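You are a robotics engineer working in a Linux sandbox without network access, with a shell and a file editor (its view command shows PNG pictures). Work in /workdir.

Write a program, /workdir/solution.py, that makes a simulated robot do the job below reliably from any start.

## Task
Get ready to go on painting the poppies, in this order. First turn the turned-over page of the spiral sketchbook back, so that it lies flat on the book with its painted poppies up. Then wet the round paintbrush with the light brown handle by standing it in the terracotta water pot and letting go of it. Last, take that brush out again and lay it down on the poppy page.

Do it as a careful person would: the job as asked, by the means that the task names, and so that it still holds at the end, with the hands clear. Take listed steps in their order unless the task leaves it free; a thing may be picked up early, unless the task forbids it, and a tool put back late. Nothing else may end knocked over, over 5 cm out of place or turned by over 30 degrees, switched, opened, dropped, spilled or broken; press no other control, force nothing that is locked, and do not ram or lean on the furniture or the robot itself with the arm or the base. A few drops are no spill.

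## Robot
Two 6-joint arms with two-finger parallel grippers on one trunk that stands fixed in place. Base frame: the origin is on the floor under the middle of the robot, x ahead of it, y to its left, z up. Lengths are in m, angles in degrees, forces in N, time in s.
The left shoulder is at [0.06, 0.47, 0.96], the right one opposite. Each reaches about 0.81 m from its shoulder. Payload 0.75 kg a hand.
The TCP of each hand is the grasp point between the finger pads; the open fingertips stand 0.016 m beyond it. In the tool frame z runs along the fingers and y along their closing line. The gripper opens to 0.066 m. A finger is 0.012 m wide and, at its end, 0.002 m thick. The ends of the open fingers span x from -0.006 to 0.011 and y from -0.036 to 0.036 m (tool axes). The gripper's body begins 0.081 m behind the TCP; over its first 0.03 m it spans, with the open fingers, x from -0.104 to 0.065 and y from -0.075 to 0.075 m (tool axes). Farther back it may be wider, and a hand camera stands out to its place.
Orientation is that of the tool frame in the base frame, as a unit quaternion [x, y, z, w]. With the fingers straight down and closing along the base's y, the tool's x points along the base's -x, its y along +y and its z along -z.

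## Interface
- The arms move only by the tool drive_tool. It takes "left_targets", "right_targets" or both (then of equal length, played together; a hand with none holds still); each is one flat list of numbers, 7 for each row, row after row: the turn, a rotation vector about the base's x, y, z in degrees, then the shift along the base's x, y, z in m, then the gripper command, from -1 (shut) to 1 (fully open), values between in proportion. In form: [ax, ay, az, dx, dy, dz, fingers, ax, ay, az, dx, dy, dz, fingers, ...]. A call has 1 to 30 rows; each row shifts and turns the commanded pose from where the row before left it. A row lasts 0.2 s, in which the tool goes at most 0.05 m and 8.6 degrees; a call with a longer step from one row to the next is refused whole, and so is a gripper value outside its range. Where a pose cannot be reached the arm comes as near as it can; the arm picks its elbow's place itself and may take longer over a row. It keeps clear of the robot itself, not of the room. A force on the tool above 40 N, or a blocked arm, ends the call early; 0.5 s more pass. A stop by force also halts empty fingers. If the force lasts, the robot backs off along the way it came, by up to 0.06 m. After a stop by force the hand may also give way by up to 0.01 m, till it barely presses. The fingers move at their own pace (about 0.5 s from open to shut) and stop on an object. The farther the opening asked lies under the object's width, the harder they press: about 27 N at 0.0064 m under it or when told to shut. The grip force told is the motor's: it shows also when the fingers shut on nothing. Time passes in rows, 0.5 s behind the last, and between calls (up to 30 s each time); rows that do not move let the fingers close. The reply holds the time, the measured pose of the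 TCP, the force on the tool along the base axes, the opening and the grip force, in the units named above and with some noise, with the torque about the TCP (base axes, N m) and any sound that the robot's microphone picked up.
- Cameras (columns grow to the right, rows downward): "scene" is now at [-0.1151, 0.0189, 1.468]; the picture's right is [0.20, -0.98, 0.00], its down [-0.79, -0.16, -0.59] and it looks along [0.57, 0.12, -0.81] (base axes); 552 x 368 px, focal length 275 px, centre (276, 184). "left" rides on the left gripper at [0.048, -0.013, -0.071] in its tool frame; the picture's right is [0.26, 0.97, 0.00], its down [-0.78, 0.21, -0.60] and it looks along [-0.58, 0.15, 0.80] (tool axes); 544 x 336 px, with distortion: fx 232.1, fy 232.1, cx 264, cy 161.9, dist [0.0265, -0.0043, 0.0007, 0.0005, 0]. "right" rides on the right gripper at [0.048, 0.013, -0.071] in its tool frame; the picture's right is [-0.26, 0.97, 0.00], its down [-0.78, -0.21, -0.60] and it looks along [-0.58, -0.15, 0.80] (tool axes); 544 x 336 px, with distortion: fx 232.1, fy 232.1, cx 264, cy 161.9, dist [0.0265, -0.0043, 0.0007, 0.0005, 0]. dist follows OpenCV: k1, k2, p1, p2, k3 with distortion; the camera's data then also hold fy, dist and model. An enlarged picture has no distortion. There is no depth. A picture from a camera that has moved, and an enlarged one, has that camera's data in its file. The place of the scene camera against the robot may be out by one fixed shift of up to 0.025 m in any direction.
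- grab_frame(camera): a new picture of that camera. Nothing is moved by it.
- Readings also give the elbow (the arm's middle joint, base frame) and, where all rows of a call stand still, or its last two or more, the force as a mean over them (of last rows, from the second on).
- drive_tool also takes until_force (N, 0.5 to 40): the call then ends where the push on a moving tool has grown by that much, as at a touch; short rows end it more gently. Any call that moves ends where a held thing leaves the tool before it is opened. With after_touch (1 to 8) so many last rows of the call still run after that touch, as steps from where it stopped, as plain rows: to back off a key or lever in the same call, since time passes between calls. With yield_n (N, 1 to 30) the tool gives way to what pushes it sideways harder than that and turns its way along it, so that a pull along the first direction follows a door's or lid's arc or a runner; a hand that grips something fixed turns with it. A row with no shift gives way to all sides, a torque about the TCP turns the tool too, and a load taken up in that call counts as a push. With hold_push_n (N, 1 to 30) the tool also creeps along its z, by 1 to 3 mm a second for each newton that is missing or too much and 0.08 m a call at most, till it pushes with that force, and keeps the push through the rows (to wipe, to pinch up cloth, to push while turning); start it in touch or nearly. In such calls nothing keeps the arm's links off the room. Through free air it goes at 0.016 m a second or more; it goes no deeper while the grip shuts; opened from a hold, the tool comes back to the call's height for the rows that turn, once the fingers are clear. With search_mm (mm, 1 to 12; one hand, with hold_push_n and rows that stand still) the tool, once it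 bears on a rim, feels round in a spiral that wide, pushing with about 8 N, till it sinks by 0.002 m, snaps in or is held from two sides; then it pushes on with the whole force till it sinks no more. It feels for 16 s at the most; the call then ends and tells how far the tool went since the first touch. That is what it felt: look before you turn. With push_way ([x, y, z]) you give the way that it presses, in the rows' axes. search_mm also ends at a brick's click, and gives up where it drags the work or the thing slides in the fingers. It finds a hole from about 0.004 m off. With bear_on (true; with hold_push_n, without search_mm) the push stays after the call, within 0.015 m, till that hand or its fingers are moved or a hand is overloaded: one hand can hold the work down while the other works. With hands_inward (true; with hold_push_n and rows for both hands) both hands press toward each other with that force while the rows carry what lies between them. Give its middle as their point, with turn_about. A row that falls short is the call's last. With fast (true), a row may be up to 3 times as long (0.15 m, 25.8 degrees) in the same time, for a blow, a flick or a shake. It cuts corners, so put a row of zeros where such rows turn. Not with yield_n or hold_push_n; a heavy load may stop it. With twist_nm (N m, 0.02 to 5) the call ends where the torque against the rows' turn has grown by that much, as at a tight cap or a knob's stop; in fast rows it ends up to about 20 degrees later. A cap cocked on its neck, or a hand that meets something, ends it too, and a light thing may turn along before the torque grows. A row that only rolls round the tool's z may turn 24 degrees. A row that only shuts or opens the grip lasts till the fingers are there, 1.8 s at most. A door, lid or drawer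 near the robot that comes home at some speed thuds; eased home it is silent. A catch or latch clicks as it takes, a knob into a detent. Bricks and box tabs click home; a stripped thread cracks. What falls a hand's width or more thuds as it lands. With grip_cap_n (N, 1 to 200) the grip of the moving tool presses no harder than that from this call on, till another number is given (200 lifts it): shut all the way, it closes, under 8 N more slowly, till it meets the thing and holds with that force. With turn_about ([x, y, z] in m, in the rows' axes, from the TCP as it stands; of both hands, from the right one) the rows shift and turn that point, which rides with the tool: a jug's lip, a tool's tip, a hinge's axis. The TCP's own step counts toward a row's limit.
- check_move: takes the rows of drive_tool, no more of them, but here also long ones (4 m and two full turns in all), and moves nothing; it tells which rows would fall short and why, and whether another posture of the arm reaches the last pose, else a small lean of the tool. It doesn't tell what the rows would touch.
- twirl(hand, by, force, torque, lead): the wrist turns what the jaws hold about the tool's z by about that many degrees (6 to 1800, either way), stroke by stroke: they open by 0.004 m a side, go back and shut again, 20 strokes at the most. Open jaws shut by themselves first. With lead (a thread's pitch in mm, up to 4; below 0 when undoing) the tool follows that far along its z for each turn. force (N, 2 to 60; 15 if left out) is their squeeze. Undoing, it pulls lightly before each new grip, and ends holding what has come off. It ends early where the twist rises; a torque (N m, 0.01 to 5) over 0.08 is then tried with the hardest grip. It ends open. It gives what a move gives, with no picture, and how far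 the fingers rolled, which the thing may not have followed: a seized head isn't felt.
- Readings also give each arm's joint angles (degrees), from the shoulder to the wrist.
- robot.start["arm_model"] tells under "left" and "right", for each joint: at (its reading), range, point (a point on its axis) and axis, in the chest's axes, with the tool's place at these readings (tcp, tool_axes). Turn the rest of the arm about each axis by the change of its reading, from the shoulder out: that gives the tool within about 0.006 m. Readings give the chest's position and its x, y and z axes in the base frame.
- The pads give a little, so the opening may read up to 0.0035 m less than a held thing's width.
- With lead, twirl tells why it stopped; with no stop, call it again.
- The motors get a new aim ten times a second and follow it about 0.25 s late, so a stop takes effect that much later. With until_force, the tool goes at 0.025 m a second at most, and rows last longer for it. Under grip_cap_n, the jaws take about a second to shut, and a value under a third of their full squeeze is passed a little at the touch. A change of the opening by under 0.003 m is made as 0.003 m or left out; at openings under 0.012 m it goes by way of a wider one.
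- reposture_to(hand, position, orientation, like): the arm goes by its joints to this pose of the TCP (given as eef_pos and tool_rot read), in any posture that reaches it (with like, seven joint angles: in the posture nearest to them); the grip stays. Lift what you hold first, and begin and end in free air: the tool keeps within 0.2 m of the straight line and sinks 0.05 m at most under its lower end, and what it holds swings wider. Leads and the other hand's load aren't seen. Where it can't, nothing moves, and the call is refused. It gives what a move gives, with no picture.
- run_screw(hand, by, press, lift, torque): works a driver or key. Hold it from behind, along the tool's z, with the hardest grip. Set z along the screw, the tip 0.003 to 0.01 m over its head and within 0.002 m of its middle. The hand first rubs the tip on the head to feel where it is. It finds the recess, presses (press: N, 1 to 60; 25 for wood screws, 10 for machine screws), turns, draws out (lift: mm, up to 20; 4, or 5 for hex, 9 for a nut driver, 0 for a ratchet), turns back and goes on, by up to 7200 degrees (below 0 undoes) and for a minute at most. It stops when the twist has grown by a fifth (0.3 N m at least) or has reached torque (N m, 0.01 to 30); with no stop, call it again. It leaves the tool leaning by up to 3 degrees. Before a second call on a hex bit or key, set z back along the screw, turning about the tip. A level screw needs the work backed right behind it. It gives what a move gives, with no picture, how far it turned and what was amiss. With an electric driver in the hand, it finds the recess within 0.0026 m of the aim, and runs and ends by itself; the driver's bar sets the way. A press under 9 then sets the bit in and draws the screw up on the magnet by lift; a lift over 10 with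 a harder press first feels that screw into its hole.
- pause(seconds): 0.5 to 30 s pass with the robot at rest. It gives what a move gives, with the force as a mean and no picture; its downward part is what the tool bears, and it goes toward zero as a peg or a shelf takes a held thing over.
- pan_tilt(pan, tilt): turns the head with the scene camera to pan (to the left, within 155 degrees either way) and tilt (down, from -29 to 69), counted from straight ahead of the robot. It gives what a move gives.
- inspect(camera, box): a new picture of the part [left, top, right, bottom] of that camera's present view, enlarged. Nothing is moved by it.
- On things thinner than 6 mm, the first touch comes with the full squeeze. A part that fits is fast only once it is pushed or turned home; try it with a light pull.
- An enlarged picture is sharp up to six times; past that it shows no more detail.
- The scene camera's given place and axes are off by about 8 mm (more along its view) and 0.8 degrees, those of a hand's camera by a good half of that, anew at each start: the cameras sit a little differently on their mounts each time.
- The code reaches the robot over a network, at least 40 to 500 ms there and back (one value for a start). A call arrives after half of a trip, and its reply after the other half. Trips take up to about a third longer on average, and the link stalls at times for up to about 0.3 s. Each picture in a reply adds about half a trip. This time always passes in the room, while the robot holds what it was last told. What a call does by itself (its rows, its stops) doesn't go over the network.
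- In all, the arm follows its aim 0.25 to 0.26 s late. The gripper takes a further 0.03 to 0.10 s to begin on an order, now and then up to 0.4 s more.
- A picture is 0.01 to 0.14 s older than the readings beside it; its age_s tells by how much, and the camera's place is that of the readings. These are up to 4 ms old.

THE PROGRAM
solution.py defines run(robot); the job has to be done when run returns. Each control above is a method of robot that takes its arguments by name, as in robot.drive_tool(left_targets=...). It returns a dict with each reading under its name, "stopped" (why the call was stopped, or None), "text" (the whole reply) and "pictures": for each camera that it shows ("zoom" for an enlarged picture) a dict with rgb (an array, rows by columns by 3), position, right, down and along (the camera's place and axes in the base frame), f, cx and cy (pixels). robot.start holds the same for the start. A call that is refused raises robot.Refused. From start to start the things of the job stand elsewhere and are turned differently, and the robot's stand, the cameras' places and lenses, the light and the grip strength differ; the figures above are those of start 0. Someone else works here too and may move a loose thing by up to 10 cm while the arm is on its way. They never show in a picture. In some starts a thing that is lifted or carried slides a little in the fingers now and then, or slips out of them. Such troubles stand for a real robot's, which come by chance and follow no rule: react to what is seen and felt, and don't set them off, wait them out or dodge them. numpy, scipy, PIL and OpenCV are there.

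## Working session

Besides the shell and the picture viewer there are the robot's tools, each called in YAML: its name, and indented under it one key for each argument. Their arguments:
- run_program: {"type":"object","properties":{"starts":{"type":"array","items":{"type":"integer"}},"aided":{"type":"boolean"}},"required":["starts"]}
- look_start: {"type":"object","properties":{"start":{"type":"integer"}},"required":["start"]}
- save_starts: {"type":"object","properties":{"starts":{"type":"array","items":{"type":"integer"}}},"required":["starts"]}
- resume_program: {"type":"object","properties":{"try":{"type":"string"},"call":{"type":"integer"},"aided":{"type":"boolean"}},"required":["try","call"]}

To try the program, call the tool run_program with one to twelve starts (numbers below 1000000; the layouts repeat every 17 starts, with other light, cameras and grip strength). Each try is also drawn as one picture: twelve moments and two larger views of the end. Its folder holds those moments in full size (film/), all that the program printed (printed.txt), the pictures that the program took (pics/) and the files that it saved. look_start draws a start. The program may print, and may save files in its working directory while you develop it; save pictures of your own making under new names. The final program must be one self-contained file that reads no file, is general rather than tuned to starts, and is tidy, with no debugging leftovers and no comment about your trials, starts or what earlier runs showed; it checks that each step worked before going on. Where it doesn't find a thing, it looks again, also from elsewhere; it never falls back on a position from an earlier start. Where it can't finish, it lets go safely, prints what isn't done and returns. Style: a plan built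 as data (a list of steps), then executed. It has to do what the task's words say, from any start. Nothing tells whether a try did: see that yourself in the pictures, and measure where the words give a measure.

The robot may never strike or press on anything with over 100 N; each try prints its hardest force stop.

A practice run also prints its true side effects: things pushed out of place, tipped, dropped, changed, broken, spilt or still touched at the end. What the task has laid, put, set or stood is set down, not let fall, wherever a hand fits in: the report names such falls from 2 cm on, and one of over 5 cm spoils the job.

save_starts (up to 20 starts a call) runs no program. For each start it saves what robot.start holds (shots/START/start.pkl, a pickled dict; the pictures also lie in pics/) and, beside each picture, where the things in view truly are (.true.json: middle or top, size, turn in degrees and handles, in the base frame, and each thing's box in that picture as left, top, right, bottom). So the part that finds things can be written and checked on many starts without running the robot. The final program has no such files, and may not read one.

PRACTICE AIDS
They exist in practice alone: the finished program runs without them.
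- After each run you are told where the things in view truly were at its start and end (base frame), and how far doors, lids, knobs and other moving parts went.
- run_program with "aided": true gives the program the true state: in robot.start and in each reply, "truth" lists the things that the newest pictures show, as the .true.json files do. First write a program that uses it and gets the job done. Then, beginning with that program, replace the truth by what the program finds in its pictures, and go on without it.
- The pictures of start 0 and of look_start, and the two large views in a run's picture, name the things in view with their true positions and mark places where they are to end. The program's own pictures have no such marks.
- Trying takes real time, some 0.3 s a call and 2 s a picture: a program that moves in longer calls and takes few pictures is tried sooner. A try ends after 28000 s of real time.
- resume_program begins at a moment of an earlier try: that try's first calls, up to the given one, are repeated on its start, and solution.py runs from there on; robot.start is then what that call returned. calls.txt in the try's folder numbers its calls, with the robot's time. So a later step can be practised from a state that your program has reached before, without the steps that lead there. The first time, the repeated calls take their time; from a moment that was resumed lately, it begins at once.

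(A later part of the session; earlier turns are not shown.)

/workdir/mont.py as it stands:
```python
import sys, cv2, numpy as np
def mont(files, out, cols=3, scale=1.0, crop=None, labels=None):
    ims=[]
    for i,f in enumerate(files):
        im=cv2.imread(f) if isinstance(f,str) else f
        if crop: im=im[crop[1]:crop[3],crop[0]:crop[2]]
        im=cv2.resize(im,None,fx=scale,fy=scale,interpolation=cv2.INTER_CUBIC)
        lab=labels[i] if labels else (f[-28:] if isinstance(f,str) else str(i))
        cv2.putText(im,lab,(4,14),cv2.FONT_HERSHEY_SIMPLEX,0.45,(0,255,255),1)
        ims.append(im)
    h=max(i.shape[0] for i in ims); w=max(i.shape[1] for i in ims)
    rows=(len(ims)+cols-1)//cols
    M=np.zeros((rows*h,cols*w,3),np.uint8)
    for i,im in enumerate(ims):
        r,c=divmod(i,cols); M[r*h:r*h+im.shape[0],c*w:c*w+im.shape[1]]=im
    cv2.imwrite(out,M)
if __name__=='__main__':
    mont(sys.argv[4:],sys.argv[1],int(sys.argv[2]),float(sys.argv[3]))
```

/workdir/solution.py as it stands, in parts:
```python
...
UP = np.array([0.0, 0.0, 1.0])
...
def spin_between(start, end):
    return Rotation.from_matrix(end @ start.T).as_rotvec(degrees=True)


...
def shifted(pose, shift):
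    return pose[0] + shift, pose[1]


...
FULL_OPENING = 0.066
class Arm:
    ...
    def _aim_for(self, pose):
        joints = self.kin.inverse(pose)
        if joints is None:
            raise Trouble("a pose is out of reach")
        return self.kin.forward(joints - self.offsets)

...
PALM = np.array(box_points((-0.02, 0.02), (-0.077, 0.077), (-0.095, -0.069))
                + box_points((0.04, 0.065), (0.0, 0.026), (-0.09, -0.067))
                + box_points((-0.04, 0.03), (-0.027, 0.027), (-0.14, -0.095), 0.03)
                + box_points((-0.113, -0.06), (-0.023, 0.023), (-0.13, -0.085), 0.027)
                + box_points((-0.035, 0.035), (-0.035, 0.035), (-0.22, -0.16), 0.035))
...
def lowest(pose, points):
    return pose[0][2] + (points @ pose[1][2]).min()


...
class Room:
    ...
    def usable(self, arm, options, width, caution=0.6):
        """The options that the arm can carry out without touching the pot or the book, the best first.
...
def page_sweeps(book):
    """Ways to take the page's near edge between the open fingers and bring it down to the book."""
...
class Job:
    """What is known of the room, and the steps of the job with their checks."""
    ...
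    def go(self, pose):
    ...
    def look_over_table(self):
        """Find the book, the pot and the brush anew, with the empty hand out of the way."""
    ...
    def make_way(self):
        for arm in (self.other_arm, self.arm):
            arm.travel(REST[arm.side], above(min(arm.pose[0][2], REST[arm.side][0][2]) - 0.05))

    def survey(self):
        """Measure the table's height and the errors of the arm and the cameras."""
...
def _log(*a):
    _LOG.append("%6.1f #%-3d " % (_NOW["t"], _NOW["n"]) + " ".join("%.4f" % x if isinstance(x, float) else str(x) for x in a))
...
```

```bash
cd /workdir; cat src/b_cam.py
```

```text
# ---------------------------------------------------------------- pictures

BLACK = (-3.0, 0.0, 0.0)


def tones(rgb):
    """Log brightness, red against blue, and green against both."""
    log = np.log(rgb.astype(np.float32) + 8)
    return np.stack([log.mean(-1), log[..., 0] - log[..., 2], log[..., 1] - (log[..., 0] + log[..., 2]) / 2], -1)


def ramp(values, zero, one):
    return np.clip((values - zero) / (one - zero), 0, 1)


def blur(image, sigma):
    return cv2.GaussianBlur(image, (0, 0), sigma)


def lookup(image, pixels, outside=0):
    flat = np.clip(pixels.reshape(-1, 2), -10, 10000).astype(np.float32)
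    padded = np.zeros((-(-len(flat) // 1024), 1024, 2), np.float32)
    padded.reshape(-1, 2)[:len(flat)] = flat
    values = cv2.remap(image, padded, None, cv2.INTER_LINEAR, borderValue=outside)
    return values.reshape((-1,) + image.shape[2:])[:len(flat)].reshape(pixels.shape[:-1] + image.shape[2:])


class View:
    """A picture without distortion, and the pose of its camera (as given, and as corrected)."""

    def __init__(self, picture):
        self.rgb = np.ascontiguousarray(picture["rgb"])
        self.f = np.array([picture["f"], picture.get("fy", picture["f"])])
        self.centre = np.array([picture["cx"], picture["cy"]]) - 0.5
        if picture.get("dist") is not None:
            lens = np.array([[self.f[0], 0, self.centre[0]], [0, self.f[1], self.centre[1]], [0, 0, 1]])
            self.rgb = cv2.undistort(self.rgb, lens, np.asarray(picture["dist"], float))
        axes = np.column_stack([picture["right"], picture["down"], picture["along"]])
        self.given = np.asarray(picture["position"], float), Rotation.from_matrix(axes).as_matrix()
        self.pos, self.rot = self.given

    @cached_property
    def tone(self):
        """The tones against those of the picture's palest parts: the table and the paper."""
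        tone, pale = tones(self.rgb), self.rgb.min(-1)
        return tone - np.median(tone[pale >= np.percentile(pale, 70)], 0)

    def project(self, points):
        local = (np.asarray(points) - self.pos) @ self.rot
        return local[..., :2] / np.maximum(local[..., 2:], 1e-4) * self.f + self.centre

    def on_plane(self, pixels, height):
        flat = (np.asarray(pixels, float) - self.centre) / self.f
        rays = np.concatenate([flat, np.ones_like(flat[..., :1])], -1) @ self.rot.T
        return self.pos + rays * (height - self.pos[2]) / np.minimum(rays[..., 2:], -1e-6)

    def sample(self, points):
        """The tones in which the points show; those outside the picture are black."""
        return lookup(self.tone, self.project(points), BLACK)

    def across(self, points, along):
        """Unit vectors square to the lines of sight to the points and to a direction."""
        sideways = np.cross(points - self.pos, along)
        return sideways / np.linalg.norm(sideways, axis=-1, keepdims=True)


CELL = 0.0015  # a pixel of the view from above


def disk(radius):
    return cv2.getStructuringElement(cv2.MORPH_ELLIPSE, (2 * int(round(radius / CELL)) + 1,) * 2)


class Overhead(View):
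    """The scene camera's pictures joined into one that looks straight down on the table."""

    def __init__(self, views, area, height):
        (x0, x1), (y0, y1) = area
        eye, shape = views[0].pos, (int((x1 - x0) / CELL), int((y1 - y0) / CELL))
        super().__init__(dict(rgb=np.zeros(shape + (3,), np.float32), position=eye, f=(eye[2] - height) / CELL,
                              cx=(y1 - eye[1]) / CELL, cy=(x1 - eye[0]) / CELL,
                              right=[0, -1, 0], down=[-1, 0, 0], along=[0, 0, -1]))
        self.height = height
        self.points = self.on_plane(np.indices(shape)[::-1].transpose(1, 2, 0), height)
        weights = np.zeros(shape, np.float32)
        for view in views:
            inner = np.pad(np.ones(np.subtract(view.rgb.shape[:2], 4), np.uint8), 2)
            pixels = view.project(self.points)
            weight = lookup(np.minimum(cv2.distanceTransform(inner, cv2.DIST_C, 3), 10), pixels)
            self.rgb += lookup(view.rgb, pixels) * weight[..., None]
            weights += weight
        self.rgb /= np.maximum(weights, 1e-6)[..., None]
        self.seen = weights > 0.5

    @cached_property
    def things(self):
        """Where something bulky hides the pale table, or the table ends."""
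        tone = blur(self.tone, 1)
        odd = ((tone[..., 0] < -0.55) | (tone[..., 1] > 0.35) | (tone[..., 2] < -0.14)).astype(np.uint8)
        odd = cv2.morphologyEx(odd, cv2.MORPH_CLOSE, disk(0.003))
        bulky = cv2.morphologyEx(odd, cv2.MORPH_OPEN, disk(0.011))
        return (odd & cv2.dilate(bulky, disk(0.012)) > 0) | ~self.seen


def finger_mask(view):
    """The black fingers and the border of a hand camera's picture."""
    light = blur(view.rgb.max(2), 1)
    dark = cv2.morphologyEx((light < 0.42 * np.percentile(light, 85)).astype(np.uint8),
                            cv2.MORPH_OPEN, np.ones((7, 7), np.uint8))
    dark[:2] = dark[-2:] = dark[:, :2] = dark[:, -2:] = 1
    return cv2.dilate(dark, np.ones((9, 9), np.uint8)) > 0


class Marks:
    """The paint marks on the bare table, by which a hand camera tells where it is."""

    PATCH = 12  # pixels from a mark to the edge of its patch

    def __init__(self, overhead, raised):
        self.overhead = overhead
        self.texture = self._texture(overhead.rgb, overhead.seen)
        taken = cv2.dilate((overhead.things | raised).astype(np.uint8), np.ones((2 * self.PATCH + 3,) * 2, np.uint8),
                           borderType=cv2.BORDER_CONSTANT, borderValue=1)
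        strength = sum(cv2.cornerMinEigenVal(np.ascontiguousarray(self.texture[..., k]), self.PATCH)
                       for k in range(3)) * (taken == 0)
        self.cells = []
        while len(self.cells) < 700 and strength.max() > 1e-6:
            self.cells.append(cv2.minMaxLoc(strength)[3])
            cv2.circle(strength, self.cells[-1], self.PATCH, 0, -1)

    @staticmethod
    def _texture(image, seen):
        weight = seen.astype(np.float32)
        tone = tones(image) * np.float32([0.5, 1, 1.5]) * weight[..., None]
        fine, coarse = (blur(tone, sigma) / np.maximum(blur(weight, sigma), 1e-3)[..., None] for sigma in (1, 5.3))
        return np.clip(fine - coarse, -0.12, 0.12) * weight[..., None]

    def _match(self, view, radius):
        top_view, half, reach = self.overhead, self.PATCH, int(radius / CELL)
        pixels = view.project(top_view.points)
        coarseness = ((top_view.points - view.pos) ** 2).sum(2) / (view.pos[2] - top_view.height) / view.f[0]
        seen = (lookup((~finger_mask(view)).astype(np.float32), pixels) > 0.98) & (coarseness < 0.007)
        texture = self._texture(lookup(view.rgb, pixels), seen)
        cover = cv2.blur(seen.astype(np.float32), (2 * half + 1,) * 2, borderType=cv2.BORDER_CONSTANT)
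        whole = (cover > 0.9).astype(np.uint8)
        near = cv2.dilate(whole, disk(radius / 2))
        pairs = []
        for x, y in (cell for cell in self.cells if near[cell[::-1]]):
            left, top = max(x - half - reach, 0), max(y - half - reach, 0)
            fit = cv2.matchTemplate(texture[top:y + half + reach + 1, left:x + half + reach + 1],
                                    self.texture[y - half:y + half + 1, x - half:x + half + 1], cv2.TM_CCOEFF_NORMED)
            rows, columns = fit.shape
            _, best, _, (i, j) = cv2.minMaxLoc(fit, whole[top + half:, left + half:][:rows, :columns].copy())
            if best > 0.55 and 0 < i < columns - 1 and 0 < j < rows - 1 and best >= fit[j - 1:j + 2, i - 1:i + 2].max():
                di, dj = (0.5 * (a - c) / min(a - 2 * b + c, -1e-6)
                          for a, b, c in (fit[j, i - 1:i + 2], fit[j - 1:j + 2, i]))
                pairs.append([left + half + i + di, top + half + j + dj, x, y])
        places = top_view.on_plane(np.reshape(pairs, (-1, 2, 2)), top_view.height)
        return view.project(places[:, 0]), places[:, 1]

    def locate(self, view):
        """The pixels at which a hand camera sees marks, and those marks; None if it sees too few."""
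        def misses(error):
            view.pos, view.rot = start[0] + error[3:] * 0.03, spin(error[:3] * 4.5) @ start[1]
            return view.project(marks) - pixels

        start, error = (view.pos, view.rot), np.zeros(6)
        for radius, allowed in ((0.06, 4.8), (0.015, 1.8), (0.006, 1.2)):
            pixels, marks = self._match(view, radius)
            if len(marks) < 12:
                return None
            flat = view.on_plane(pixels, self.overhead.height)
            good = cv2.estimateAffine2D(np.float32(flat[:, :2]), np.float32(marks[:, :2]),
                                        ransacReprojThreshold=allowed / 400)[1].ravel() > 0
            for _ in range(2):
                error = least_squares(lambda e: np.r_[misses(e)[good].ravel() * 2.4 / allowed, e],
                                      error, loss="cauchy").x
                good = np.linalg.norm(misses(error), axis=1) < allowed
        return (pixels[good], marks[good]) if good.sum() >= max(12, 0.6 * len(good)) else None


# The corners of the open fingertips in the tool frame, and the way each juts out in the picture.
FINGER_CORNERS = [([0.0092, -0.0333, 0.016], [0.3, -1.0]), ([0.0092, 0.0333, 0.016], [-1.0, -1.0]),
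                  ([-0.0007, -0.0333, 0.016], [1.0, -0.1]), ([-0.0007, 0.0333, 0.016], [-1.0, 0.3])]

Sighting = namedtuple("Sighting", "view joints reading pixels marks")


class Eyes:
    """The scene camera and the working hand's camera, brought into line with that arm."""

    # Expected errors: joints, hand camera (turn, shift), scene camera (turn, shift), table height.
    SPREAD = np.repeat([2.0, 0.5, 0.004, 0.8, 0.016, 0.03], [6, 3, 3, 3, 3, 1])
    PLAY = np.repeat([0.2, 0.001], 3)  # what the hand's pose may be off by besides, at each sighting

    def __init__(self, robot, arm):
        self.robot, self.arm = robot, arm
        self.errors = np.zeros(len(self.SPREAD))
        self.wide = None

    def aim_head(self, pan, tilt):
        self.robot.pan_tilt(pan=pan, tilt=tilt)
        self.wide = View(self.robot.grab_frame(camera="scene")["pictures"]["scene"])

    def place_scene(self, view, errors=None):
        errors = self.errors if errors is None else errors
        view.pos, view.rot = view.given[0] + errors[15:18], spin(errors[12:15]) @ view.given[1]
        return view

    def place_hand(self, view, joints, errors=None):
        errors = self.errors if errors is None else errors
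        pos, rot = view.given
        view.pos, view.rot = self.arm.corrected((pos + rot @ errors[9:12], rot @ spin(errors[6:9])), joints, errors[:6])
        return view

    def _zoom(self, camera, wide, pixels, least):
        """An enlarged picture of a camera's view that holds these pixels."""
        size = np.array(wide.rgb.shape[1::-1], float)
        low, high = np.clip(pixels.min(0), 0, size), np.clip(pixels.max(0), 0, size)
        half = size / 2 * min(max(((high - low) / size).max(), least), 1.0)
        middle = np.clip((low + high) / 2, half, size - half)
        box = [int(round(value)) for value in (*(middle - half), *(middle + half))]
        return View(self.robot.inspect(camera=camera, box=box)["pictures"]["zoom"])

    def scene(self, centre, radius):
        """The scene camera's enlarged picture of a ball of room."""
        wide = self.place_scene(self.wide)
        rim = centre + radius * np.vstack([wide.rot.T[:2], -wide.rot.T[:2]])
        return self.place_scene(self._zoom("scene", wide, wide.project(rim), 1 / 6))

    def scene_tiles(self, area, height):
        """Enlarged pictures of the scene camera that cover a level area."""
        wide = self.place_scene(self.wide)
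        size = np.array(wide.rgb.shape[1::-1], float)
        corners = np.clip(wide.project([[x, y, height] for x, y in product(*area)]), 0, size)
        low, high = corners.min(0), corners.max(0)
        counts = np.ceil((high - low) / (size * wide.f[0] / 800)).astype(int)
        span = (high - low) / counts
        return [self.place_scene(self._zoom("scene", wide, low + span * [[i - 0.03, j - 0.03], [i + 1.03, j + 1.03]], 1 / 6))
                for i, j in product(*map(range, counts))]

    def hand(self):
        view = View(self.robot.grab_frame(camera=self.arm.side)["pictures"][self.arm.side])
        return self.place_hand(view, self.arm.joints)

    @staticmethod
    def _in_tool(sighting, errors):
        """The sighting's view, its camera placed in the tool frame."""
        view, (tcp, axes) = sighting.view, sighting.reading
        pos, rot = view.given
        view.pos, view.rot = axes.T @ (pos + rot @ errors[9:12] - tcp), axes.T @ rot @ spin(errors[6:9])
        return view

    def _finger_pixels(self, sightings):
        """Where the fingertips' corners show, in the outline that is dark in all the pictures."""
        light = [s.view.rgb.max(2) / np.percentile(s.view.rgb.max(2), 85) for s in sightings]
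        light = cv2.resize(np.float32(np.percentile(light, 75, axis=0)), None, fx=4, fy=4, interpolation=cv2.INTER_CUBIC)
        dark = (np.argwhere(light < 0.6)[:, ::-1] + 0.5) / 4 - 0.5
        view, found = self._in_tool(sightings[0], 0 * self.errors), []
        for corner, way in FINGER_CORNERS:
            pixel = view.project(corner) if len(found) < 2 else (
                found[-2] + view.project(corner) - view.project(FINGER_CORNERS[len(found) - 2][0]))
            for radius in ((45, 10) if len(found) < 2 else (10,)):
                near = dark[np.linalg.norm(dark - pixel, axis=1) < radius]
                pixel = near[np.argmax(near @ way)] if len(near) else pixel
            found.append(pixel)
        return np.array(found)

    def calibrate(self, sightings, height):
        """Fit all the errors to the sightings; gives the table's height and the misfit in pixels."""
        fingers, corners = self._finger_pixels(sightings), np.array([c for c, _ in FINGER_CORNERS])
        scene, count = self.wide, len(self.SPREAD)
        scene.pos, scene.rot = scene.given
        in_scene = [scene.project(s.marks) for s in sightings]

        def misses(scaled):
            errors = scaled[:count] * self.SPREAD
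            self.place_scene(scene, errors)
            parts = [np.mean([self._in_tool(s, errors).project(corners) for s in sightings], 0) - fingers]
            for sighting, pixels, play in zip(sightings, in_scene, scaled[count:].reshape(-1, 6) * self.PLAY):
                view = self.place_hand(sighting.view, sighting.joints, errors)
                view.pos, view.rot = view.pos + play[3:], spin(play[:3]) @ view.rot
                parts.append(view.project(scene.on_plane(pixels, height + errors[18])) - sighting.pixels)
            return np.concatenate(parts).ravel()

        fit = least_squares(lambda scaled: np.r_[misses(scaled) / 0.7, scaled], np.zeros(count + 6 * len(sightings)))
        self.errors = fit.x[:count] * self.SPREAD
        self.arm.offsets = self.errors[:6]
        self.debug = fit.x, misses(fit.x)[:8], fingers  # DEV
        return height + self.errors[18], float(np.sqrt(np.mean(misses(fit.x) ** 2)))
```

```bash
cd /workdir; cat src/c_find.py; cat dev_tail.py; cat build.py
```

```text
# ---------------------------------------------------------------- finding things

def climb(score, start, spread, rounds=9, count=400):
    """The parameters near start that score best, and their score; score rates many sets at once."""
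    random = np.random.default_rng(0)
    best, spread = np.array(start, float), np.array(spread, float)
    for _ in range(rounds):
        tries = np.vstack([best, best + spread * random.standard_normal((count, len(best)))])
        scores = score(tries)
        best, spread = tries[scores.argmax()], 0.68 * spread
    return best, float(scores.max())


def best_strokes(overhead, image, rate, height, count):
    """The places and headings of the best-rated straight things in an image like the overhead view.

    rate gets the image turned so that the heading runs to the right, and gives a rating of each
    pixel for that heading, and maybe one for the opposite heading.
    """
    size, found = int(np.hypot(*image.shape[:2])), []
    for angle in range(0, 180, 3):
        turn = cv2.getRotationMatrix2D((image.shape[1] / 2, image.shape[0] / 2), -90 - angle, 1)
        turn[:, 2] += size / 2 - np.array(image.shape[1::-1]) / 2
        for side, rating in enumerate(rate(cv2.warpAffine(image, turn, (size, size)))):
            _, best, _, pixel = cv2.minMaxLoc(rating)
            place = overhead.on_plane(cv2.invertAffineTransform(turn) @ [*pixel, 1], height)
            found.append((best, place, angle + 180 * side))
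    chosen = []
    for _, place, angle in sorted(found, key=lambda entry: -entry[0]):
        if all(norm(place - other) > 0.02 or abs(wrap(angle - way)) > 15 for other, way in chosen):
            chosen.append((place, angle))
    return chosen[:count]


def box_mean(image, length, width=CELL):
    return cv2.blur(image, (int(length / CELL) | 1, int(width / CELL) | 1))


def moved(image, right=0.0, down=0.0):
    """Each pixel takes the value of the one that far to its right and below it."""
    return np.roll(image, (-round(down / CELL), -round(right / CELL)), (0, 1))


class Book(namedtuple("Book", "hinge yaw angle")):
    """The middle of the spiral's axis, the heading from there across the book, and the page's turn."""

    LENGTH, WIDTH, PAGE = 0.297, 0.2115, 0.217
    AXIS, TOP = 0.011, 0.0145  # above the table
    OFF_AXIS = 0.004  # of the page's plane

    @property
    def along(self):
        """The way along the spiral that leads away from the robot."""
        way = heading(self.yaw + 90)
        return way * np.sign(way[0])

    def outward(self, angle):
        """The way from the spiral to the page's free edge, with the page turned by angle."""
        return np.multiply.outer(cos(angle), heading(self.yaw)) + np.multiply.outer(sin(angle), UP)

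    def point(self, out, along, angle=0.0):
        """A point of the page when it is turned by angle."""
        return (self.hinge + np.multiply.outer(out, self.outward(angle)) + np.multiply.outer(along, self.along)
                + self.OFF_AXIS * self.outward(angle + 90))

    def covers(self, points, margin=0.0):
        out, along = (points - self.hinge) @ heading(self.yaw), (points - self.hinge) @ self.along
        return (np.abs(along) < self.LENGTH / 2 + margin) & (out > -0.012 - margin) & (out < self.PAGE + margin)

    def distance(self, points):
        """How far the points are from the book and from its page."""
        def from_sheet(angle, below):
            axes = np.column_stack([self.outward(angle), self.along, self.outward(angle + 90)])
            local = (points - self.point(0, 0, angle)) @ axes
            nearest = np.clip(local, [-0.012, -self.LENGTH / 2, -below], [self.PAGE, self.LENGTH / 2, 0])
            return np.linalg.norm(local - nearest, axis=-1)
        return np.minimum(from_sheet(0.0, self.TOP), from_sheet(self.angle, 0.0))


def outline_score(view, hinge, yaw, angle, width):
    """How clearly a sheet's three free edges show; hinge, yaw and angle hold many cases."""
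    outs, alongs, half = np.linspace(0.025, width - 0.008, 14), np.linspace(-0.14, 0.14, 14), Book.LENGTH / 2
    ones, zeros = np.ones(14), np.zeros(14)
    edge = np.column_stack([np.r_[outs, outs, width * ones], np.r_[half * ones, -half * ones, alongs]])
    normal = np.column_stack([np.r_[zeros, zeros, ones], np.r_[ones, -ones, zeros]])
    outward = cos(angle)[:, None] * heading(yaw) + sin(angle)[:, None] * UP
    face = -sin(angle)[:, None] * heading(yaw) + cos(angle)[:, None] * UP
    axes, origin = np.stack([outward, heading(yaw + 90)], 1), (hinge + Book.OFF_AXIS * face)[:, None]
    total = 0
    for step in (0.0015, 0.004):
        inside, outside = (view.sample(origin + (edge + side * step * normal) @ axes) for side in (-1, 1))
        contrast = np.linalg.norm((inside - outside) * [1, 1, 2], axis=-1)
        total += (contrast / (contrast + 0.08) * ramp(inside[..., 0], -0.7, -0.35)).mean(1) / 2
    return total


def poppy_share(view, book):
    """The share of the book's top that shows red."""
    out, along = np.meshgrid(np.linspace(0.02, 0.2, 60), np.linspace(-0.135, 0.135, 80))
    tone = view.sample(book.point(out, along))
    return float(np.mean((tone[..., 1] > 0.35) & (tone[..., 2] < -0.15)))


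def find_book(overhead):
    """The sketchbook by its spiral and its edges; None if it does not show."""
    def rate(wire):
        stripe = box_mean(wire, 0.28, 0.018)
        return [stripe - np.maximum(moved(stripe, down=0.026), moved(stripe, down=-0.026))]

    def hinges(tries):
        return np.column_stack([tries[:, :2], np.full(len(tries), overhead.height + Book.AXIS)])

    def shut(tries):
        return outline_score(overhead, hinges(tries), tries[:, 2], 0 * tries[:, 2], Book.WIDTH)

    def turned(tries):
        return shut(tries) + outline_score(overhead, hinges(tries), tries[:, 2], tries[:, 3], Book.PAGE)

    light = np.ascontiguousarray(overhead.tone[..., 0])
    paper = cv2.morphologyEx(light, cv2.MORPH_CLOSE, disk(0.012))
    wire = np.clip(paper - light, 0, 0.6) * (paper > -0.4)
    fits = [climb(shut, [*place[:2], angle + side], [0.005, 0.005, 1.5])
            for place, angle in best_strokes(overhead, wire, rate, overhead.height + Book.TOP, 2) for side in (90, -90)]
    best, score = max(fits, key=lambda fit: fit[1])
    DEV["book"] = [round(f[1], 2) for f in fits]  # DEV
    if score < 0.4:
        return None
    book = Book(hinges(best[None])[0], wrap(best[2]), 0.0)
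    if poppy_share(overhead, book) > 0.01:
        return book
    tries = np.array([[*best, angle] for angle in np.arange(92, 172, 0.5)])
    best, score = climb(turned, tries[turned(tries).argmax()], [0.001, 0.001, 0.3, 1.0], rounds=5)
    DEV["book"] += [round(score, 2)]  # DEV
    return Book(hinges(best[None])[0], wrap(best[2]), best[3])


class Pot(namedtuple("Pot", "foot")):
    """The middle of the water pot's foot."""

    PROFILE = np.array([[0.0, 0.035], [0.008, 0.043], [0.02, 0.049], [0.035, 0.051], [0.05, 0.0505],
                        [0.065, 0.048], [0.08, 0.045], [0.089, 0.047]])  # heights and radii
    HEIGHT, MOUTH, FLOOR = 0.089, 0.041, 0.009

    def distance(self, points):
        local = points - self.foot
        radius = np.interp(local[..., 2], [0.05, self.HEIGHT], [0.051, 0.047])
        return np.hypot(np.maximum(np.hypot(local[..., 0], local[..., 1]) - radius, 0),
                        np.maximum(local[..., 2] - self.HEIGHT, 0))


def terracotta(tone):
    return ramp(tone[..., 1], 0.2, 0.6) * ramp(tone[..., 2], 0.06, 0.01)


def pot_outline(view, foot):
    """Points of the pot's outline in a view, from its foot, and the ways out of the outline there."""
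    heights = np.linspace(0, Pot.PROFILE[-1, 0], 23)
    rings = (heights[:, None, None] * UP
             + np.interp(heights, *Pot.PROFILE.T)[:, None, None] * heading(np.arange(0, 360, 4))).reshape(-1, 3)
    sight = foot + Pot.HEIGHT / 2 * UP - view.pos
    first = view.across(foot, view.rot[:, 0] + 0.1 * view.rot[:, 1])
    turns = np.arange(0, 360, 7.5)[:, None]
    ways = cos(turns) * first + sin(turns) * unit(cross(sight, first))
    rays = foot + rings - view.pos
    return rings[(ways @ (rays / (rays @ sight)[:, None]).T).argmax(1)], ways


def fit_pot(views, foot, spread):
    """The pot near foot by its outline, and the share of that outline that shows."""
    def score(tries):
        feet, total = np.column_stack([tries, np.full(len(tries), foot[2])])[:, None], 0
        for view, (points, ways) in zip(views, outlines):
            for step in (0.002, 0.005):
                inside, outside = (terracotta(view.sample(feet + points + side * step * ways)) for side in (-1, 1))
                total += (inside - outside).mean(1) / 2 / len(views)
        return total

    outlines = [pot_outline(view, foot) for view in views]
    best, share = climb(score, foot[:2], [spread, spread], count=200)
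    return Pot(np.r_[best, foot[2]]), share


def find_pot(overhead):
    """The terracotta pot anywhere on the table; None if it does not show."""
    blobs = blur(terracotta(blur(overhead.tone, 1)).astype(np.float32), 0.025 / CELL)
    fits = []
    for _ in range(3):
        pixel = cv2.minMaxLoc(blobs)[3]
        cv2.circle(blobs, pixel, int(0.08 / CELL), 0, -1)
        middle = overhead.on_plane(pixel, overhead.height + Pot.HEIGHT / 2)
        fits.append(fit_pot([overhead], middle - Pot.HEIGHT / 2 * UP, 0.015))
    pot, share = max(fits, key=lambda fit: fit[1])
    DEV["pot"] = [round(f[1], 2) for f in fits]  # DEV
    return pot if share > 0.5 else None


class Brush(namedtuple("Brush", "tip way")):
    """The tip of the bristles, and the way from there along the handle."""

    LENGTH, RADIUS = 0.164, 0.0035
    # From where to where each band runs, its radius and its tones: bristles, ferrule, handle, white band, end.
    BANDS = [(0.004, 0.016, 0.003, (-1.3, 0.25, 0.08)), (0.020, 0.042, 0.003, (-0.65, 0.62, 0.12)),
             (0.046, 0.109, 0.0035, (-0.55, 0.63, 0.01)), (0.114, 0.147, 0.0024, (0.0, 0.02, -0.01)),
             (0.152, 0.161, 0.002, (-0.5, 0.48, 0.02))]

    def at(self, distance):
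        return self.tip + np.multiply.outer(distance, self.way)

    @property
    def middle(self):
        return self.at(self.LENGTH / 2)

    @property
    def points(self):
        return self.at(np.linspace(0, self.LENGTH, 12))

    def in_tool(self, pose):
        return Brush((self.tip - pose[0]) @ pose[1], self.way @ pose[1])

    def in_base(self, pose):
        return Brush(pose[0] + pose[1] @ self.tip, pose[1] @ self.way)

    @classmethod
    def lying(cls, middle, angle):
        return cls(middle - cls.LENGTH / 2 * heading(angle), heading(angle))


def unlike(tone, expected):
    difference = (tone - np.float32(expected)) * np.float32([0.6, 1.0, 2.0])
    return np.sqrt((difference * difference).sum(-1))


def band_score(middle, left, right):
    """How much more a line has a band's tones than what lies on both sides, from their unlikeness."""
    return np.clip(np.minimum(left, right) - middle, -0.3, 0.5)


def brush_score(view, tips, ways, hidden=0.0):
    """How well the view bears out each of many brushes, but for a hidden length from the tip."""
    def scores(distances, radius, expected):
        line = tips[:, None] + distances[:, None] * ways[:, None]
        across = view.across(line[:, :1], ways[:, None])
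        left, inner_left, inner_right, right = (unlike(view.sample(line + offset * across), expected) for offset in (
            -radius - 0.0025, -0.35 * radius, 0.35 * radius, radius + 0.0025))
        return band_score((inner_left + inner_right) / 2, left, right)

    total = 0
    for start, end, radius, expected in Brush.BANDS:
        start = max(start, hidden)
        if start < end:
            distances = np.linspace(start, end, 2 + int((end - start) / 0.005))
            total += scores(distances, radius, expected).mean(1) * 2 * max(end - start, 0.025)
    for beyond, (_, _, radius, expected) in ((-0.003, Brush.BANDS[0]), (Brush.LENGTH + 0.003, Brush.BANDS[-1])):
        total -= 0.015 * np.maximum(scores(np.array([beyond]), radius, expected)[:, 0], 0)
    return total


def fit_lying(views, brush, spread):
    """A brush that lies level, near the given one and at its height, and its score."""
    def brushes(tries):
        ways = heading(tries[:, 2])
        return np.column_stack([tries[:, :2], np.full(len(tries), middle[2])]) - Brush.LENGTH / 2 * ways, ways

    middle = brush.middle
    best, score = climb(lambda tries: sum(brush_score(view, *brushes(tries)) for view in views),
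                        [*middle[:2], bearing(brush.way)], [spread, spread, 600 * spread], count=600)
    return Brush(*(part[0] for part in brushes(best[None]))), score


def find_lying(overhead, height):
    """The likeliest brushes lying at about that height, each with its score, the best first."""
    def rate(turned):
        ratings = [0, 0]
        for (start, end, _, _), layer in zip(bands, cv2.split(turned)):
            gain = box_mean(band_score(layer, moved(layer, down=0.006), moved(layer, down=-0.006)), end - start)
            for side in (0, 1):
                offset = (1 - 2 * side) * (start + end - Brush.LENGTH) / 2
                ratings[side] = ratings[side] + moved(gain, right=offset) * max(end - start, 0.025)
        return ratings

    bands = Brush.BANDS[:4]
    layers = cv2.merge([unlike(overhead.tone, expected) for _, _, _, expected in bands])
    fits = [fit_lying([overhead], Brush.lying(place, angle), 0.002)
            for place, angle in best_strokes(overhead, layers, rate, height, 5)]
    return sorted(fits, key=lambda fit: -fit[1])


def fit_standing(views, pot):
    """The brush with its tip on the pot's floor and its handle against the rim, and its score."""
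    def brushes(tries):
        tips = pot.foot + tries[:, :3] + Pot.FLOOR * UP
        rims = pot.foot + Pot.HEIGHT * UP + heading(tries[:, 3]) * (Pot.MOUTH - 0.003 + tries[:, 4:])
        return tips, (rims - tips) / np.linalg.norm(rims - tips, axis=1, keepdims=True)

    def score(tries):
        doubt = (tries[:, 2] ** 2 + tries[:, 4] ** 2) * 100 + np.maximum(np.hypot(*tries[:, :2].T) - 0.04, 0)
        return sum(brush_score(view, *brushes(tries), hidden=0.085) for view in views) - doubt

    floor = np.arange(-0.04, 0.041, 0.005)
    tries = np.array([[x, y, 0, angle, 0] for x, y in product(floor, floor) if np.hypot(x, y) < 0.041
                      for angle in range(0, 360, 3)])
    best, score = max((climb(score, start, [0.003, 0.003, 0.002, 2, 0.002]) for start in tries[np.argsort(-score(tries))[:4]]),
                      key=lambda fit: fit[1])
    return Brush(*(part[0] for part in brushes(best[None]))), score


def fit_held(views, pose, hold):
    """The brush in the tool frame, which may have slid or turned between the fingers, and its score."""
    def holds(tries):
        ways = cos(tries[:, :1]) * hold.way + sin(tries[:, :1]) * square
        return pinch + tries[:, 2:3] * square + tries[:, 3:] * [0, 1, 0] - (distance + tries[:, 1:2]) * ways, ways

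    def score(tries):
        tips, ways = holds(tries)
        doubt = 0.0002 * np.abs(tries[:, 0]) + 0.3 * np.abs(tries[:, 1]) + 200 * (tries[:, 2:] ** 2).sum(1)
        return sum(brush_score(view, pose[0] + tips @ pose[1].T, ways @ pose[1].T) for view in views) - doubt

    distance, square = (FINGERTIP - 0.005 * UP - hold.tip) @ hold.way, cross([0, 1, 0], hold.way)
    pinch = hold.at(distance)
    tries = np.array([[turn, slide, 0, 0] for turn in np.arange(-60, 61, 1.0) for slide in np.arange(-0.04, 0.041, 0.004)])
    best, score = climb(score, tries[score(tries).argmax()], [1.0, 0.003, 0.002, 0.002])
    DEV["held"] = best  # DEV
    return Brush(*(part[0] for part in holds(best[None]))), score

# ---------------------------------------------------------------- development recorder
import pickle, traceback, time as _time
np.set_printoptions(precision=1, suppress=True, linewidth=220)
_LOG, _REC, _NOW = [], [], {"t": 0.0, "truth": None, "n": 0}
def _log(*a):
    _LOG.append("%6.1f #%-3d " % (_NOW["t"], _NOW["n"]) + " ".join("%.4f" % x if isinstance(x, float) else str(x) for x in a))
DEV["log"] = _log
def _pack(x):
    if isinstance(x, View):
        d = {k: v for k, v in x.__dict__.items() if k not in ("tone", "things", "points", "rgb")}
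        return ("View", type(x).__name__, d, cv2.imencode(".png", np.clip(x.rgb, 0, 255).astype(np.uint8))[1])
    if isinstance(x, (Brush, Book, Pot)): return ("nt", type(x).__name__, tuple(x))
    if isinstance(x, list): return [_pack(i) for i in x]
    if isinstance(x, tuple): return ("tuple", [_pack(i) for i in x])
    return x
def _say(r):
    if isinstance(r, Brush): return "mid %s az %.1f el %.1f" % (r.middle * 1000, bearing(r.way), np.degrees(np.arcsin(r.way[2])))
    if isinstance(r, Book): return "hinge %s yaw %.1f ang %.1f %s" % (r.hinge * 1000, r.yaw, r.angle, DEV.get("book"))
    if isinstance(r, Pot): return "foot %s %s" % (r.foot * 1000, DEV.get("pot"))
    if isinstance(r, list): return _say(r[0]) + " rivals " + str([round(x[1], 3) for x in r[1:3]])
    if isinstance(r, tuple): return "%s score %.3f" % (_say(r[0]), r[1])
    return "%s %s %s" % (r, DEV.get("book"), DEV.get("pot"))
_DEPTH = [0]
def _wrap(name):
    f = globals()[name]
    def g(*a):
        _DEPTH[0] += 1
        try: r = f(*a)
        finally: _DEPTH[0] -= 1
        if not _DEPTH[0]:
            _REC.append((name, _NOW["t"], _pack(list(a)), _pack(r), _NOW["truth"]))
            _log(name, "[%d]" % (len(_REC) - 1), _say(r), DEV["held"] * [1, 1000, 1000, 1000] if name == "fit_held" else "")
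        return r
    globals()[name] = g
for _n in ("find_book", "find_pot", "find_lying", "fit_lying", "fit_standing", "fit_held"): _wrap(_n)
class _Robot:
    def __init__(self, robot): self._r = robot; self.start = robot.start; self.Refused = robot.Refused; self._last = {}
    def __getattr__(self, name):
        f = getattr(self._r, name)
        def g(**k):
            r = f(**k); _NOW["n"] += 1
            _NOW["t"] = r.get("clock", _NOW["t"])
            if r.get("truth"):
                _NOW["truth"] = {t["name"]: t for t in r["truth"] if t["name"] in ("poppy page", "round paintbrush", "terracotta water pot", "sketchbook")}
                for n, t in _NOW["truth"].items():
                    s = "%s %s %s %s" % (t["centre"], t.get("yaw"), t.get("tilt"), t.get("now", ""))
                    if self._last.get(n) != s: self._last[n] = s; _log("    TRUTH", n, s)
            if "heard" in r.get("text", ""): _log("    HEARD", r["text"][r["text"].index("heard"):][:60].split("\n")[0])
            if r.get("stopped"): _log("    STOPPED", r["stopped"])
            return r
        return g
def _after(cls, name, say):
    f = getattr(cls, name)
    def g(self, *a, **k):
        r = f(self, *a, **k); _log(" ", name, say(self, *a)); return r
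    setattr(cls, name, g)
_after(Arm, "open_to", lambda s, w: "%.0f -> %.1f" % (w * 1000, s.width * 1000))
_after(Arm, "settle", lambda s, p: "miss %s turn %.1f lead %s q %s" % ((p[0] - s.pose[0]) * 1000, norm(spin_between(p[1], s.pose[1])), (s.aim[0] - s.reading[0]) * 1000, s.joints.round()))
_after(Arm, "follow", lambda s, p: "miss %s w %.1f F %s" % ((p[-1][0] - s.pose[0]) * 1000, s.width * 1000, s.force))
_run, _print = run, print
def print(*a): _log("PRINT", *a); _print(*a)
def run(robot):
    try: _run(_Robot(robot))
    except BaseException: _log(traceback.format_exc()); raise
    finally:
        open("log.txt", "w").write("\n".join(_LOG) + "\n"); pickle.dump(_REC, open("rec.pkl", "wb"))
"""python3 build.py [dev]: joins src/ into solution.py."""
import sys,glob
text='\n'.join(open(f).read() for f in sorted(glob.glob('/workdir/src/*.py')))
if len(sys.argv)>1: text+=open('/workdir/dev_tail.py').read()
else: text=''.join(l for l in text.splitlines(True) if not l.rstrip().endswith('# DEV')).rstrip()+'\n'
compile(text,'solution.py','exec'); open('/workdir/solution.py','w').write(text); print(len(text.splitlines()),'lines')
```

```bash
cd /workdir; ls runs/007_start1 runs/007_start1/film; head -20 runs/007_start1/calls.txt; head -50 runs/007_start1/log.txt; cat dev.py
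```

```text
runs/007_start1:
calls.txt
film
film.png
log.txt
pics
printed.txt
rec.pkl
solution.py

runs/007_start1/film:
00_0s.png
01_15s.png
02_32s.png
03_51s.png
04_69s.png
05_89s.png
06_102s.png
07_131s.png
08_150s.png
09_187s.png
10_213s.png
11_238s.png
1 3.8 s drive_tool
2 7.0 s drive_tool
3 8.6 s drive_tool
4 9.9 s pan_tilt
5 10.0 s grab_frame
6 10.1 s inspect
7 10.2 s inspect
8 10.3 s inspect
9 10.5 s inspect
10 10.6 s inspect
11 10.7 s inspect
12 14.3 s drive_tool
13 15.4 s pause
14 15.5 s grab_frame
15 18.9 s drive_tool
16 19.9 s pause
17 20.0 s grab_frame
18 24.6 s drive_tool
19 25.7 s pause
20 25.8 s grab_frame
   0.0 #0   == move the hands out of the view
   3.8 #1       TRUTH poppy page [0.437, 0.155, 0.811] None None 152.0
   3.8 #1       TRUTH round paintbrush [0.602, -0.24, 0.753] -90.0 90 
   3.8 #1       TRUTH terracotta water pot [0.463, -0.344, 0.795] 72.0 0 
   3.8 #1       TRUTH sketchbook [0.534, -0.022, 0.761] -61.0 0 
   7.0 #2   == bring the cameras into line with the arm
   9.9 #11  find_book [0] hinge [490.   66.1 761. ] yaw -62.1 ang 146.6 [0.26, 0.79, 0.29, 0.41, 1.41] 
  15.4 #14  marks 110
  19.9 #17  marks 102
  25.7 #20  marks 102
  33.2 #23  marks 33
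  46.1 #27  marks 29
  51.5 #30  marks 150
  51.5 #30  table 0.7475 misfit 0.2837 [-1.  -0.   0.4  0.1  1.3 -0.7]
  54.0 #31    open_to 66 -> 66.0
  58.0 #38  find_book [1] hinge [487.2  58.6 758.5] yaw -62.1 ang 151.1 [0.25, 0.82, 0.34, 0.47, 1.6] 
  58.0 #38  find_pot [2] foot [ 457.6 -350.9  747.5] [0.96, 0.18, 0.13] 
  58.0 #38  find_lying [3] mid [ 599.8 -249.4  751. ] az -1.1 el 0.0 score 0.134 rivals [0.076, 0.07] 
  58.0 #38  fit_lying [4] mid [ 600.  -249.4  751. ] az -1.1 el 0.0 score 0.134 
  58.0 #38  == turn the poppy page back
  77.6 #45    settle miss [  0.7   0.4 -29.1] turn 2.6 lead [  0.5   0.5 -26.4] q [  89.   42.   85.  -82.   49. -118.]
  77.6 #46  find_book [5] hinge [487.3  58.6 758.5] yaw -62.3 ang 151.2 [0.24, 0.81, 0.23, 0.4, 1.52] 
  85.2 #52    settle miss [  2.1   0.4 -28.8] turn 1.6 lead [0. 0. 0.] q [  89.   42.   85.  -80.   49. -120.]
  85.2 #53  find_book [6] hinge [487.1  58.7 758.5] yaw -62.1 ang 150.9 [0.24, 0.81, 0.24, 0.39, 1.54] 
  92.7 #59    settle miss [ -0.   -2.5 -28.3] turn 3.0 lead [0. 0. 0.] q [  88.   42.   86.  -83.   47. -117.]
  92.7 #60  find_book [7] hinge [487.2  58.6 758.5] yaw -62.1 ang 150.9 [0.23, 0.81, 0.24, 0.39, 1.51] 
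  92.7 #60  PRINT Could not turn the poppy page back: things do not stay where they are
  94.6 #61    open_to 66 -> 65.5
  95.6 #62    open_to 66 -> 65.5
 106.4 #70  find_book [8] hinge [487.1  58.7 758.5] yaw -62.0 ang 151.0 [0.24, 0.82, 0.36, 0.46, 1.61] 
 106.4 #70  find_pot [9] foot [ 457.5 -350.9  747.5] [0.96, 0.17, 0.13] 
 106.4 #70  find_lying [10] mid [ 599.8 -249.4  751. ] az -1.1 el 0.0 score 0.133 rivals [0.076, 0.069] 
 106.4 #70  fit_lying [11] mid [ 599.8 -249.4  751. ] az -1.1 el 0.0 score 0.133 
 106.4 #70  == turn the poppy page back
 126.0 #77    settle miss [ -1.2  -1.2 -28.8] turn 2.9 lead [0. 0. 0.] q [  88.   42.   86.  -83.   48. -117.]
 126.0 #78  find_book [12] hinge [487.2  58.6 758.5] yaw -62.1 ang 151.0 [0.23, 0.81, 0.25, 0.39, 1.5] 
 133.4 #84    settle miss [ -0.4  -1.4 -28.2] turn 2.5 lead [0. 0. 0.] q [  88.   41.   86.  -82.   47. -118.]
 133.4 #85  find_book [13] hinge [487.3  58.6 758.5] yaw -62.1 ang 151.1 [0.23, 0.81, 0.23, 0.39, 1.5] 
 140.8 #91    settle miss [ -0.3  -4.4 -28.9] turn 3.0 lead [0. 0. 0.] q [  88.   42.   85.  -83.   47. -118.]
 140.8 #92  find_book [14] hinge [487.5  58.5 758.5] yaw -62.3 ang 151.3 [0.24, 0.81, 0.25, 0.4, 1.51] 
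 140.8 #92  PRINT Could not turn the poppy page back: things do not stay where they are
 142.8 #93    open_to 66 -> 65.3
 143.7 #94    open_to 66 -> 65.3
 154.6 #102 find_book [15] hinge [487.   58.6 758.5] yaw -62.1 ang 151.0 [0.24, 0.82, 0.33, 0.47, 1.61] 
 154.6 #102 find_pot [16] foot [ 457.6 -351.1  747.5] [0.96, 0.18, 0.13] 
 154.6 #102 find_lying [17] mid [ 600.  -249.3  751. ] az -1.1 el 0.0 score 0.135 rivals [0.077, 0.071] 
 154.6 #102 fit_lying [18] mid [ 600.  -249.3  751. ] az -1.1 el 0.0 score 0.135 
 154.6 #102 == turn the poppy page back
 173.6 #109   settle miss [ -0.5  -2.  -28.6] turn 2.6 lead [0. 0. 0.] q [  88.   42.   86.  -83.   48. -118.]
 173.6 #110 find_book [19] hinge [487.2  58.6 758.5] yaw -62.2 ang 151.1 [0.22, 0.81, 0.24, 0.4, 1.5] 
"""Offline helpers: load the program's parts and the logged surveys."""
import pickle, time, types, glob, os
import numpy as np, cv2
from PIL import Image
from mont import mont
def source(parts=None):
    files=sorted(glob.glob('/workdir/src/*.py'))
    if parts: files=[f for f in files if os.path.basename(f)[0] in parts]
    return '\n'.join(open(f).read() for f in files)
def load_src(g,parts=None):
    exec(compile(source(parts),'joined','exec'),g)
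    open('/tmp/joined.py','w').write(source(parts))
STARTS=[0,1,3,4,5,6,7,9,10,12,13,16]
def mkview(g,d):
    v=g['View'].__new__(g['View']); v.__dict__.update(d); return v
def survey(g,s,run='006'):
    d=pickle.load(open(f'/workdir/runs/{run}_start{s}/log.pkl','rb'))
    robot=types.SimpleNamespace(start=d['start'])
    arm=g['Arm'](robot,'right'); eyes=g['Eyes'](robot,arm); eyes.wide=mkview(g,d['wide'])
    tiles=[mkview(g,t) for t in d['tiles']]; hands=[(mkview(g,v),j,r) for v,j,r in d['hands']]
    truth={t['name']:t for t in d['start'].get('truth',[])} if isinstance(d['start'].get('truth'),list) else d['start'].get('truth')
    return arm,eyes,tiles,hands,truth
def show(ims,out='view/a.png',cols=3,scale=1.0,labels=None):
    def c(i):
        i=np.asarray(i)
        if i.dtype==bool: i=i*255
        i=np.clip(i,0,255).astype(np.uint8)
        return np.ascontiguousarray(np.dstack([i]*3) if i.ndim==2 else i[...,::-1])
    mont([c(i) for i in ims],'/workdir/'+out,cols,scale,labels=[str(l) for l in labels] if labels is not None else None)
AREA=((0.25,1.15),(-0.75,0.35))
def calibrated(g,s):
    arm,eyes,tiles,hands,truth=survey(g,s)
    eyes.errors,h=pickle.load(open('/workdir/cal.pkl','rb'))[s]; arm.offsets=eyes.errors[:6]
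    tiles=[eyes.place_scene(t) for t in tiles]; hv=[eyes.place_hand(v,j) for v,j,r in hands]
    return arm,eyes,tiles,hv,truth,h
def crop(view,centre,half,size=400,draw=None):
    """A square crop round a 3-D point, with 3-D points drawn."""
    c=view.project(np.array(centre)); r=half*view.f[0]/np.linalg.norm(np.array(centre)-view.pos); k=size/(2*r)
    M=np.array([[k,0,size/2-k*c[0]],[0,k,size/2-k*c[1]]])
    im=cv2.warpAffine(view.rgb,M,(size,size),flags=cv2.INTER_CUBIC)
    if draw is not None:
        for p in view.project(np.array(draw).reshape(-1,3)):
            q=(p*k+M[:,2]); cv2.circle(im,(int(q[0]*16),int(q[1]*16)),16,(0,255,0),-1,cv2.LINE_AA,4)
    return im
def best_view(views,p):
    def m(v):
        q=v.project(np.array(p)); h,w=v.rgb.shape[:2]; return min(q[0],q[1],w-q[0],h-q[1])
    return max(views,key=m)
```

View /workdir/runs/007_start1/film.png

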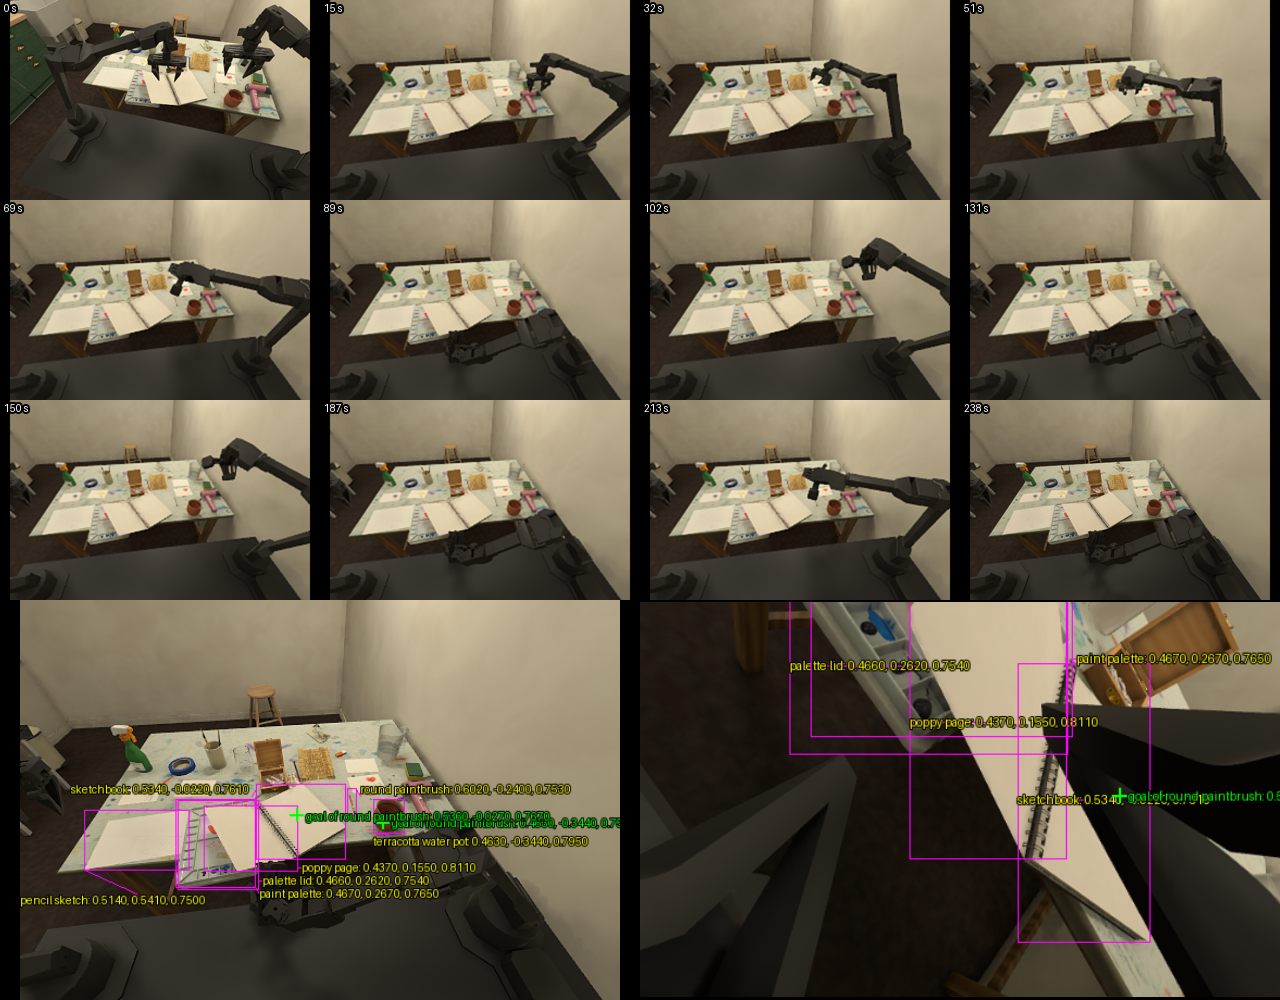

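View /workdir/runs/007_start1/film/05_89s.png

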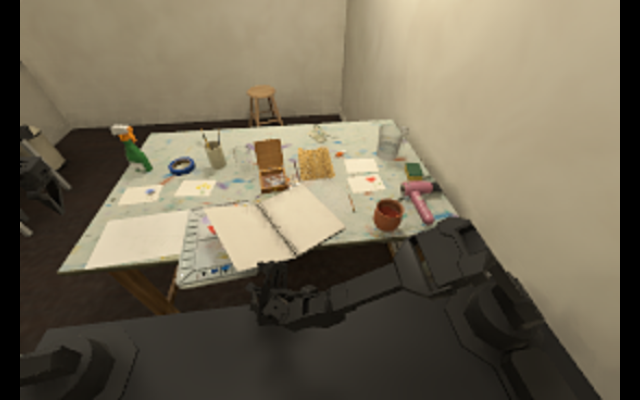

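```bash
cd /workdir; python3 build.py dev; cat >> solution.py <<'EOF'

def _run(robot):
    job = Job(robot)
    job.make_way(); job.survey(); job.look_over_table()
    arm = job.arm
    def check(poses):
        rows, aim = [], arm.aim
        for pose in poses:
            p = arm._aim_for(pose)
            rows += [*spin_between(aim[1], p[1]), *(p[0] - aim[0]), 1.0]; aim = p
        return robot.check_move(right_targets=[float(v) for v in rows])
    opts = job.room.usable(arm, page_sweeps(job.room.book), FULL_OPENING, caution=0)
    poses = opts[0].poses
    job.go(shifted(poses[0], 0.1 * UP))
    r = check([shifted(poses[0], 0.1 * UP)] + poses)
    _log({k: v for k, v in r.items() if k not in ("pictures", "truth")})
    for p in poses[:3]: _log(p[0] * 1000, p[1].round(2).tolist())
    for back in (0.075, 0.06, 0.045, 0.03, 0.015, 0):
        for dz in (0.04, 0.02, 0):
            p = shifted(poses[1], -back * job.room.book.along + dz * UP)
            r = check([p])
            _log("back", back, "dz", dz, p[0] * 1000, "palm low", lowest(p, PALM), r["text"][:300].replace("\n", " | "))
EOF
```

```text
1509 lines
```

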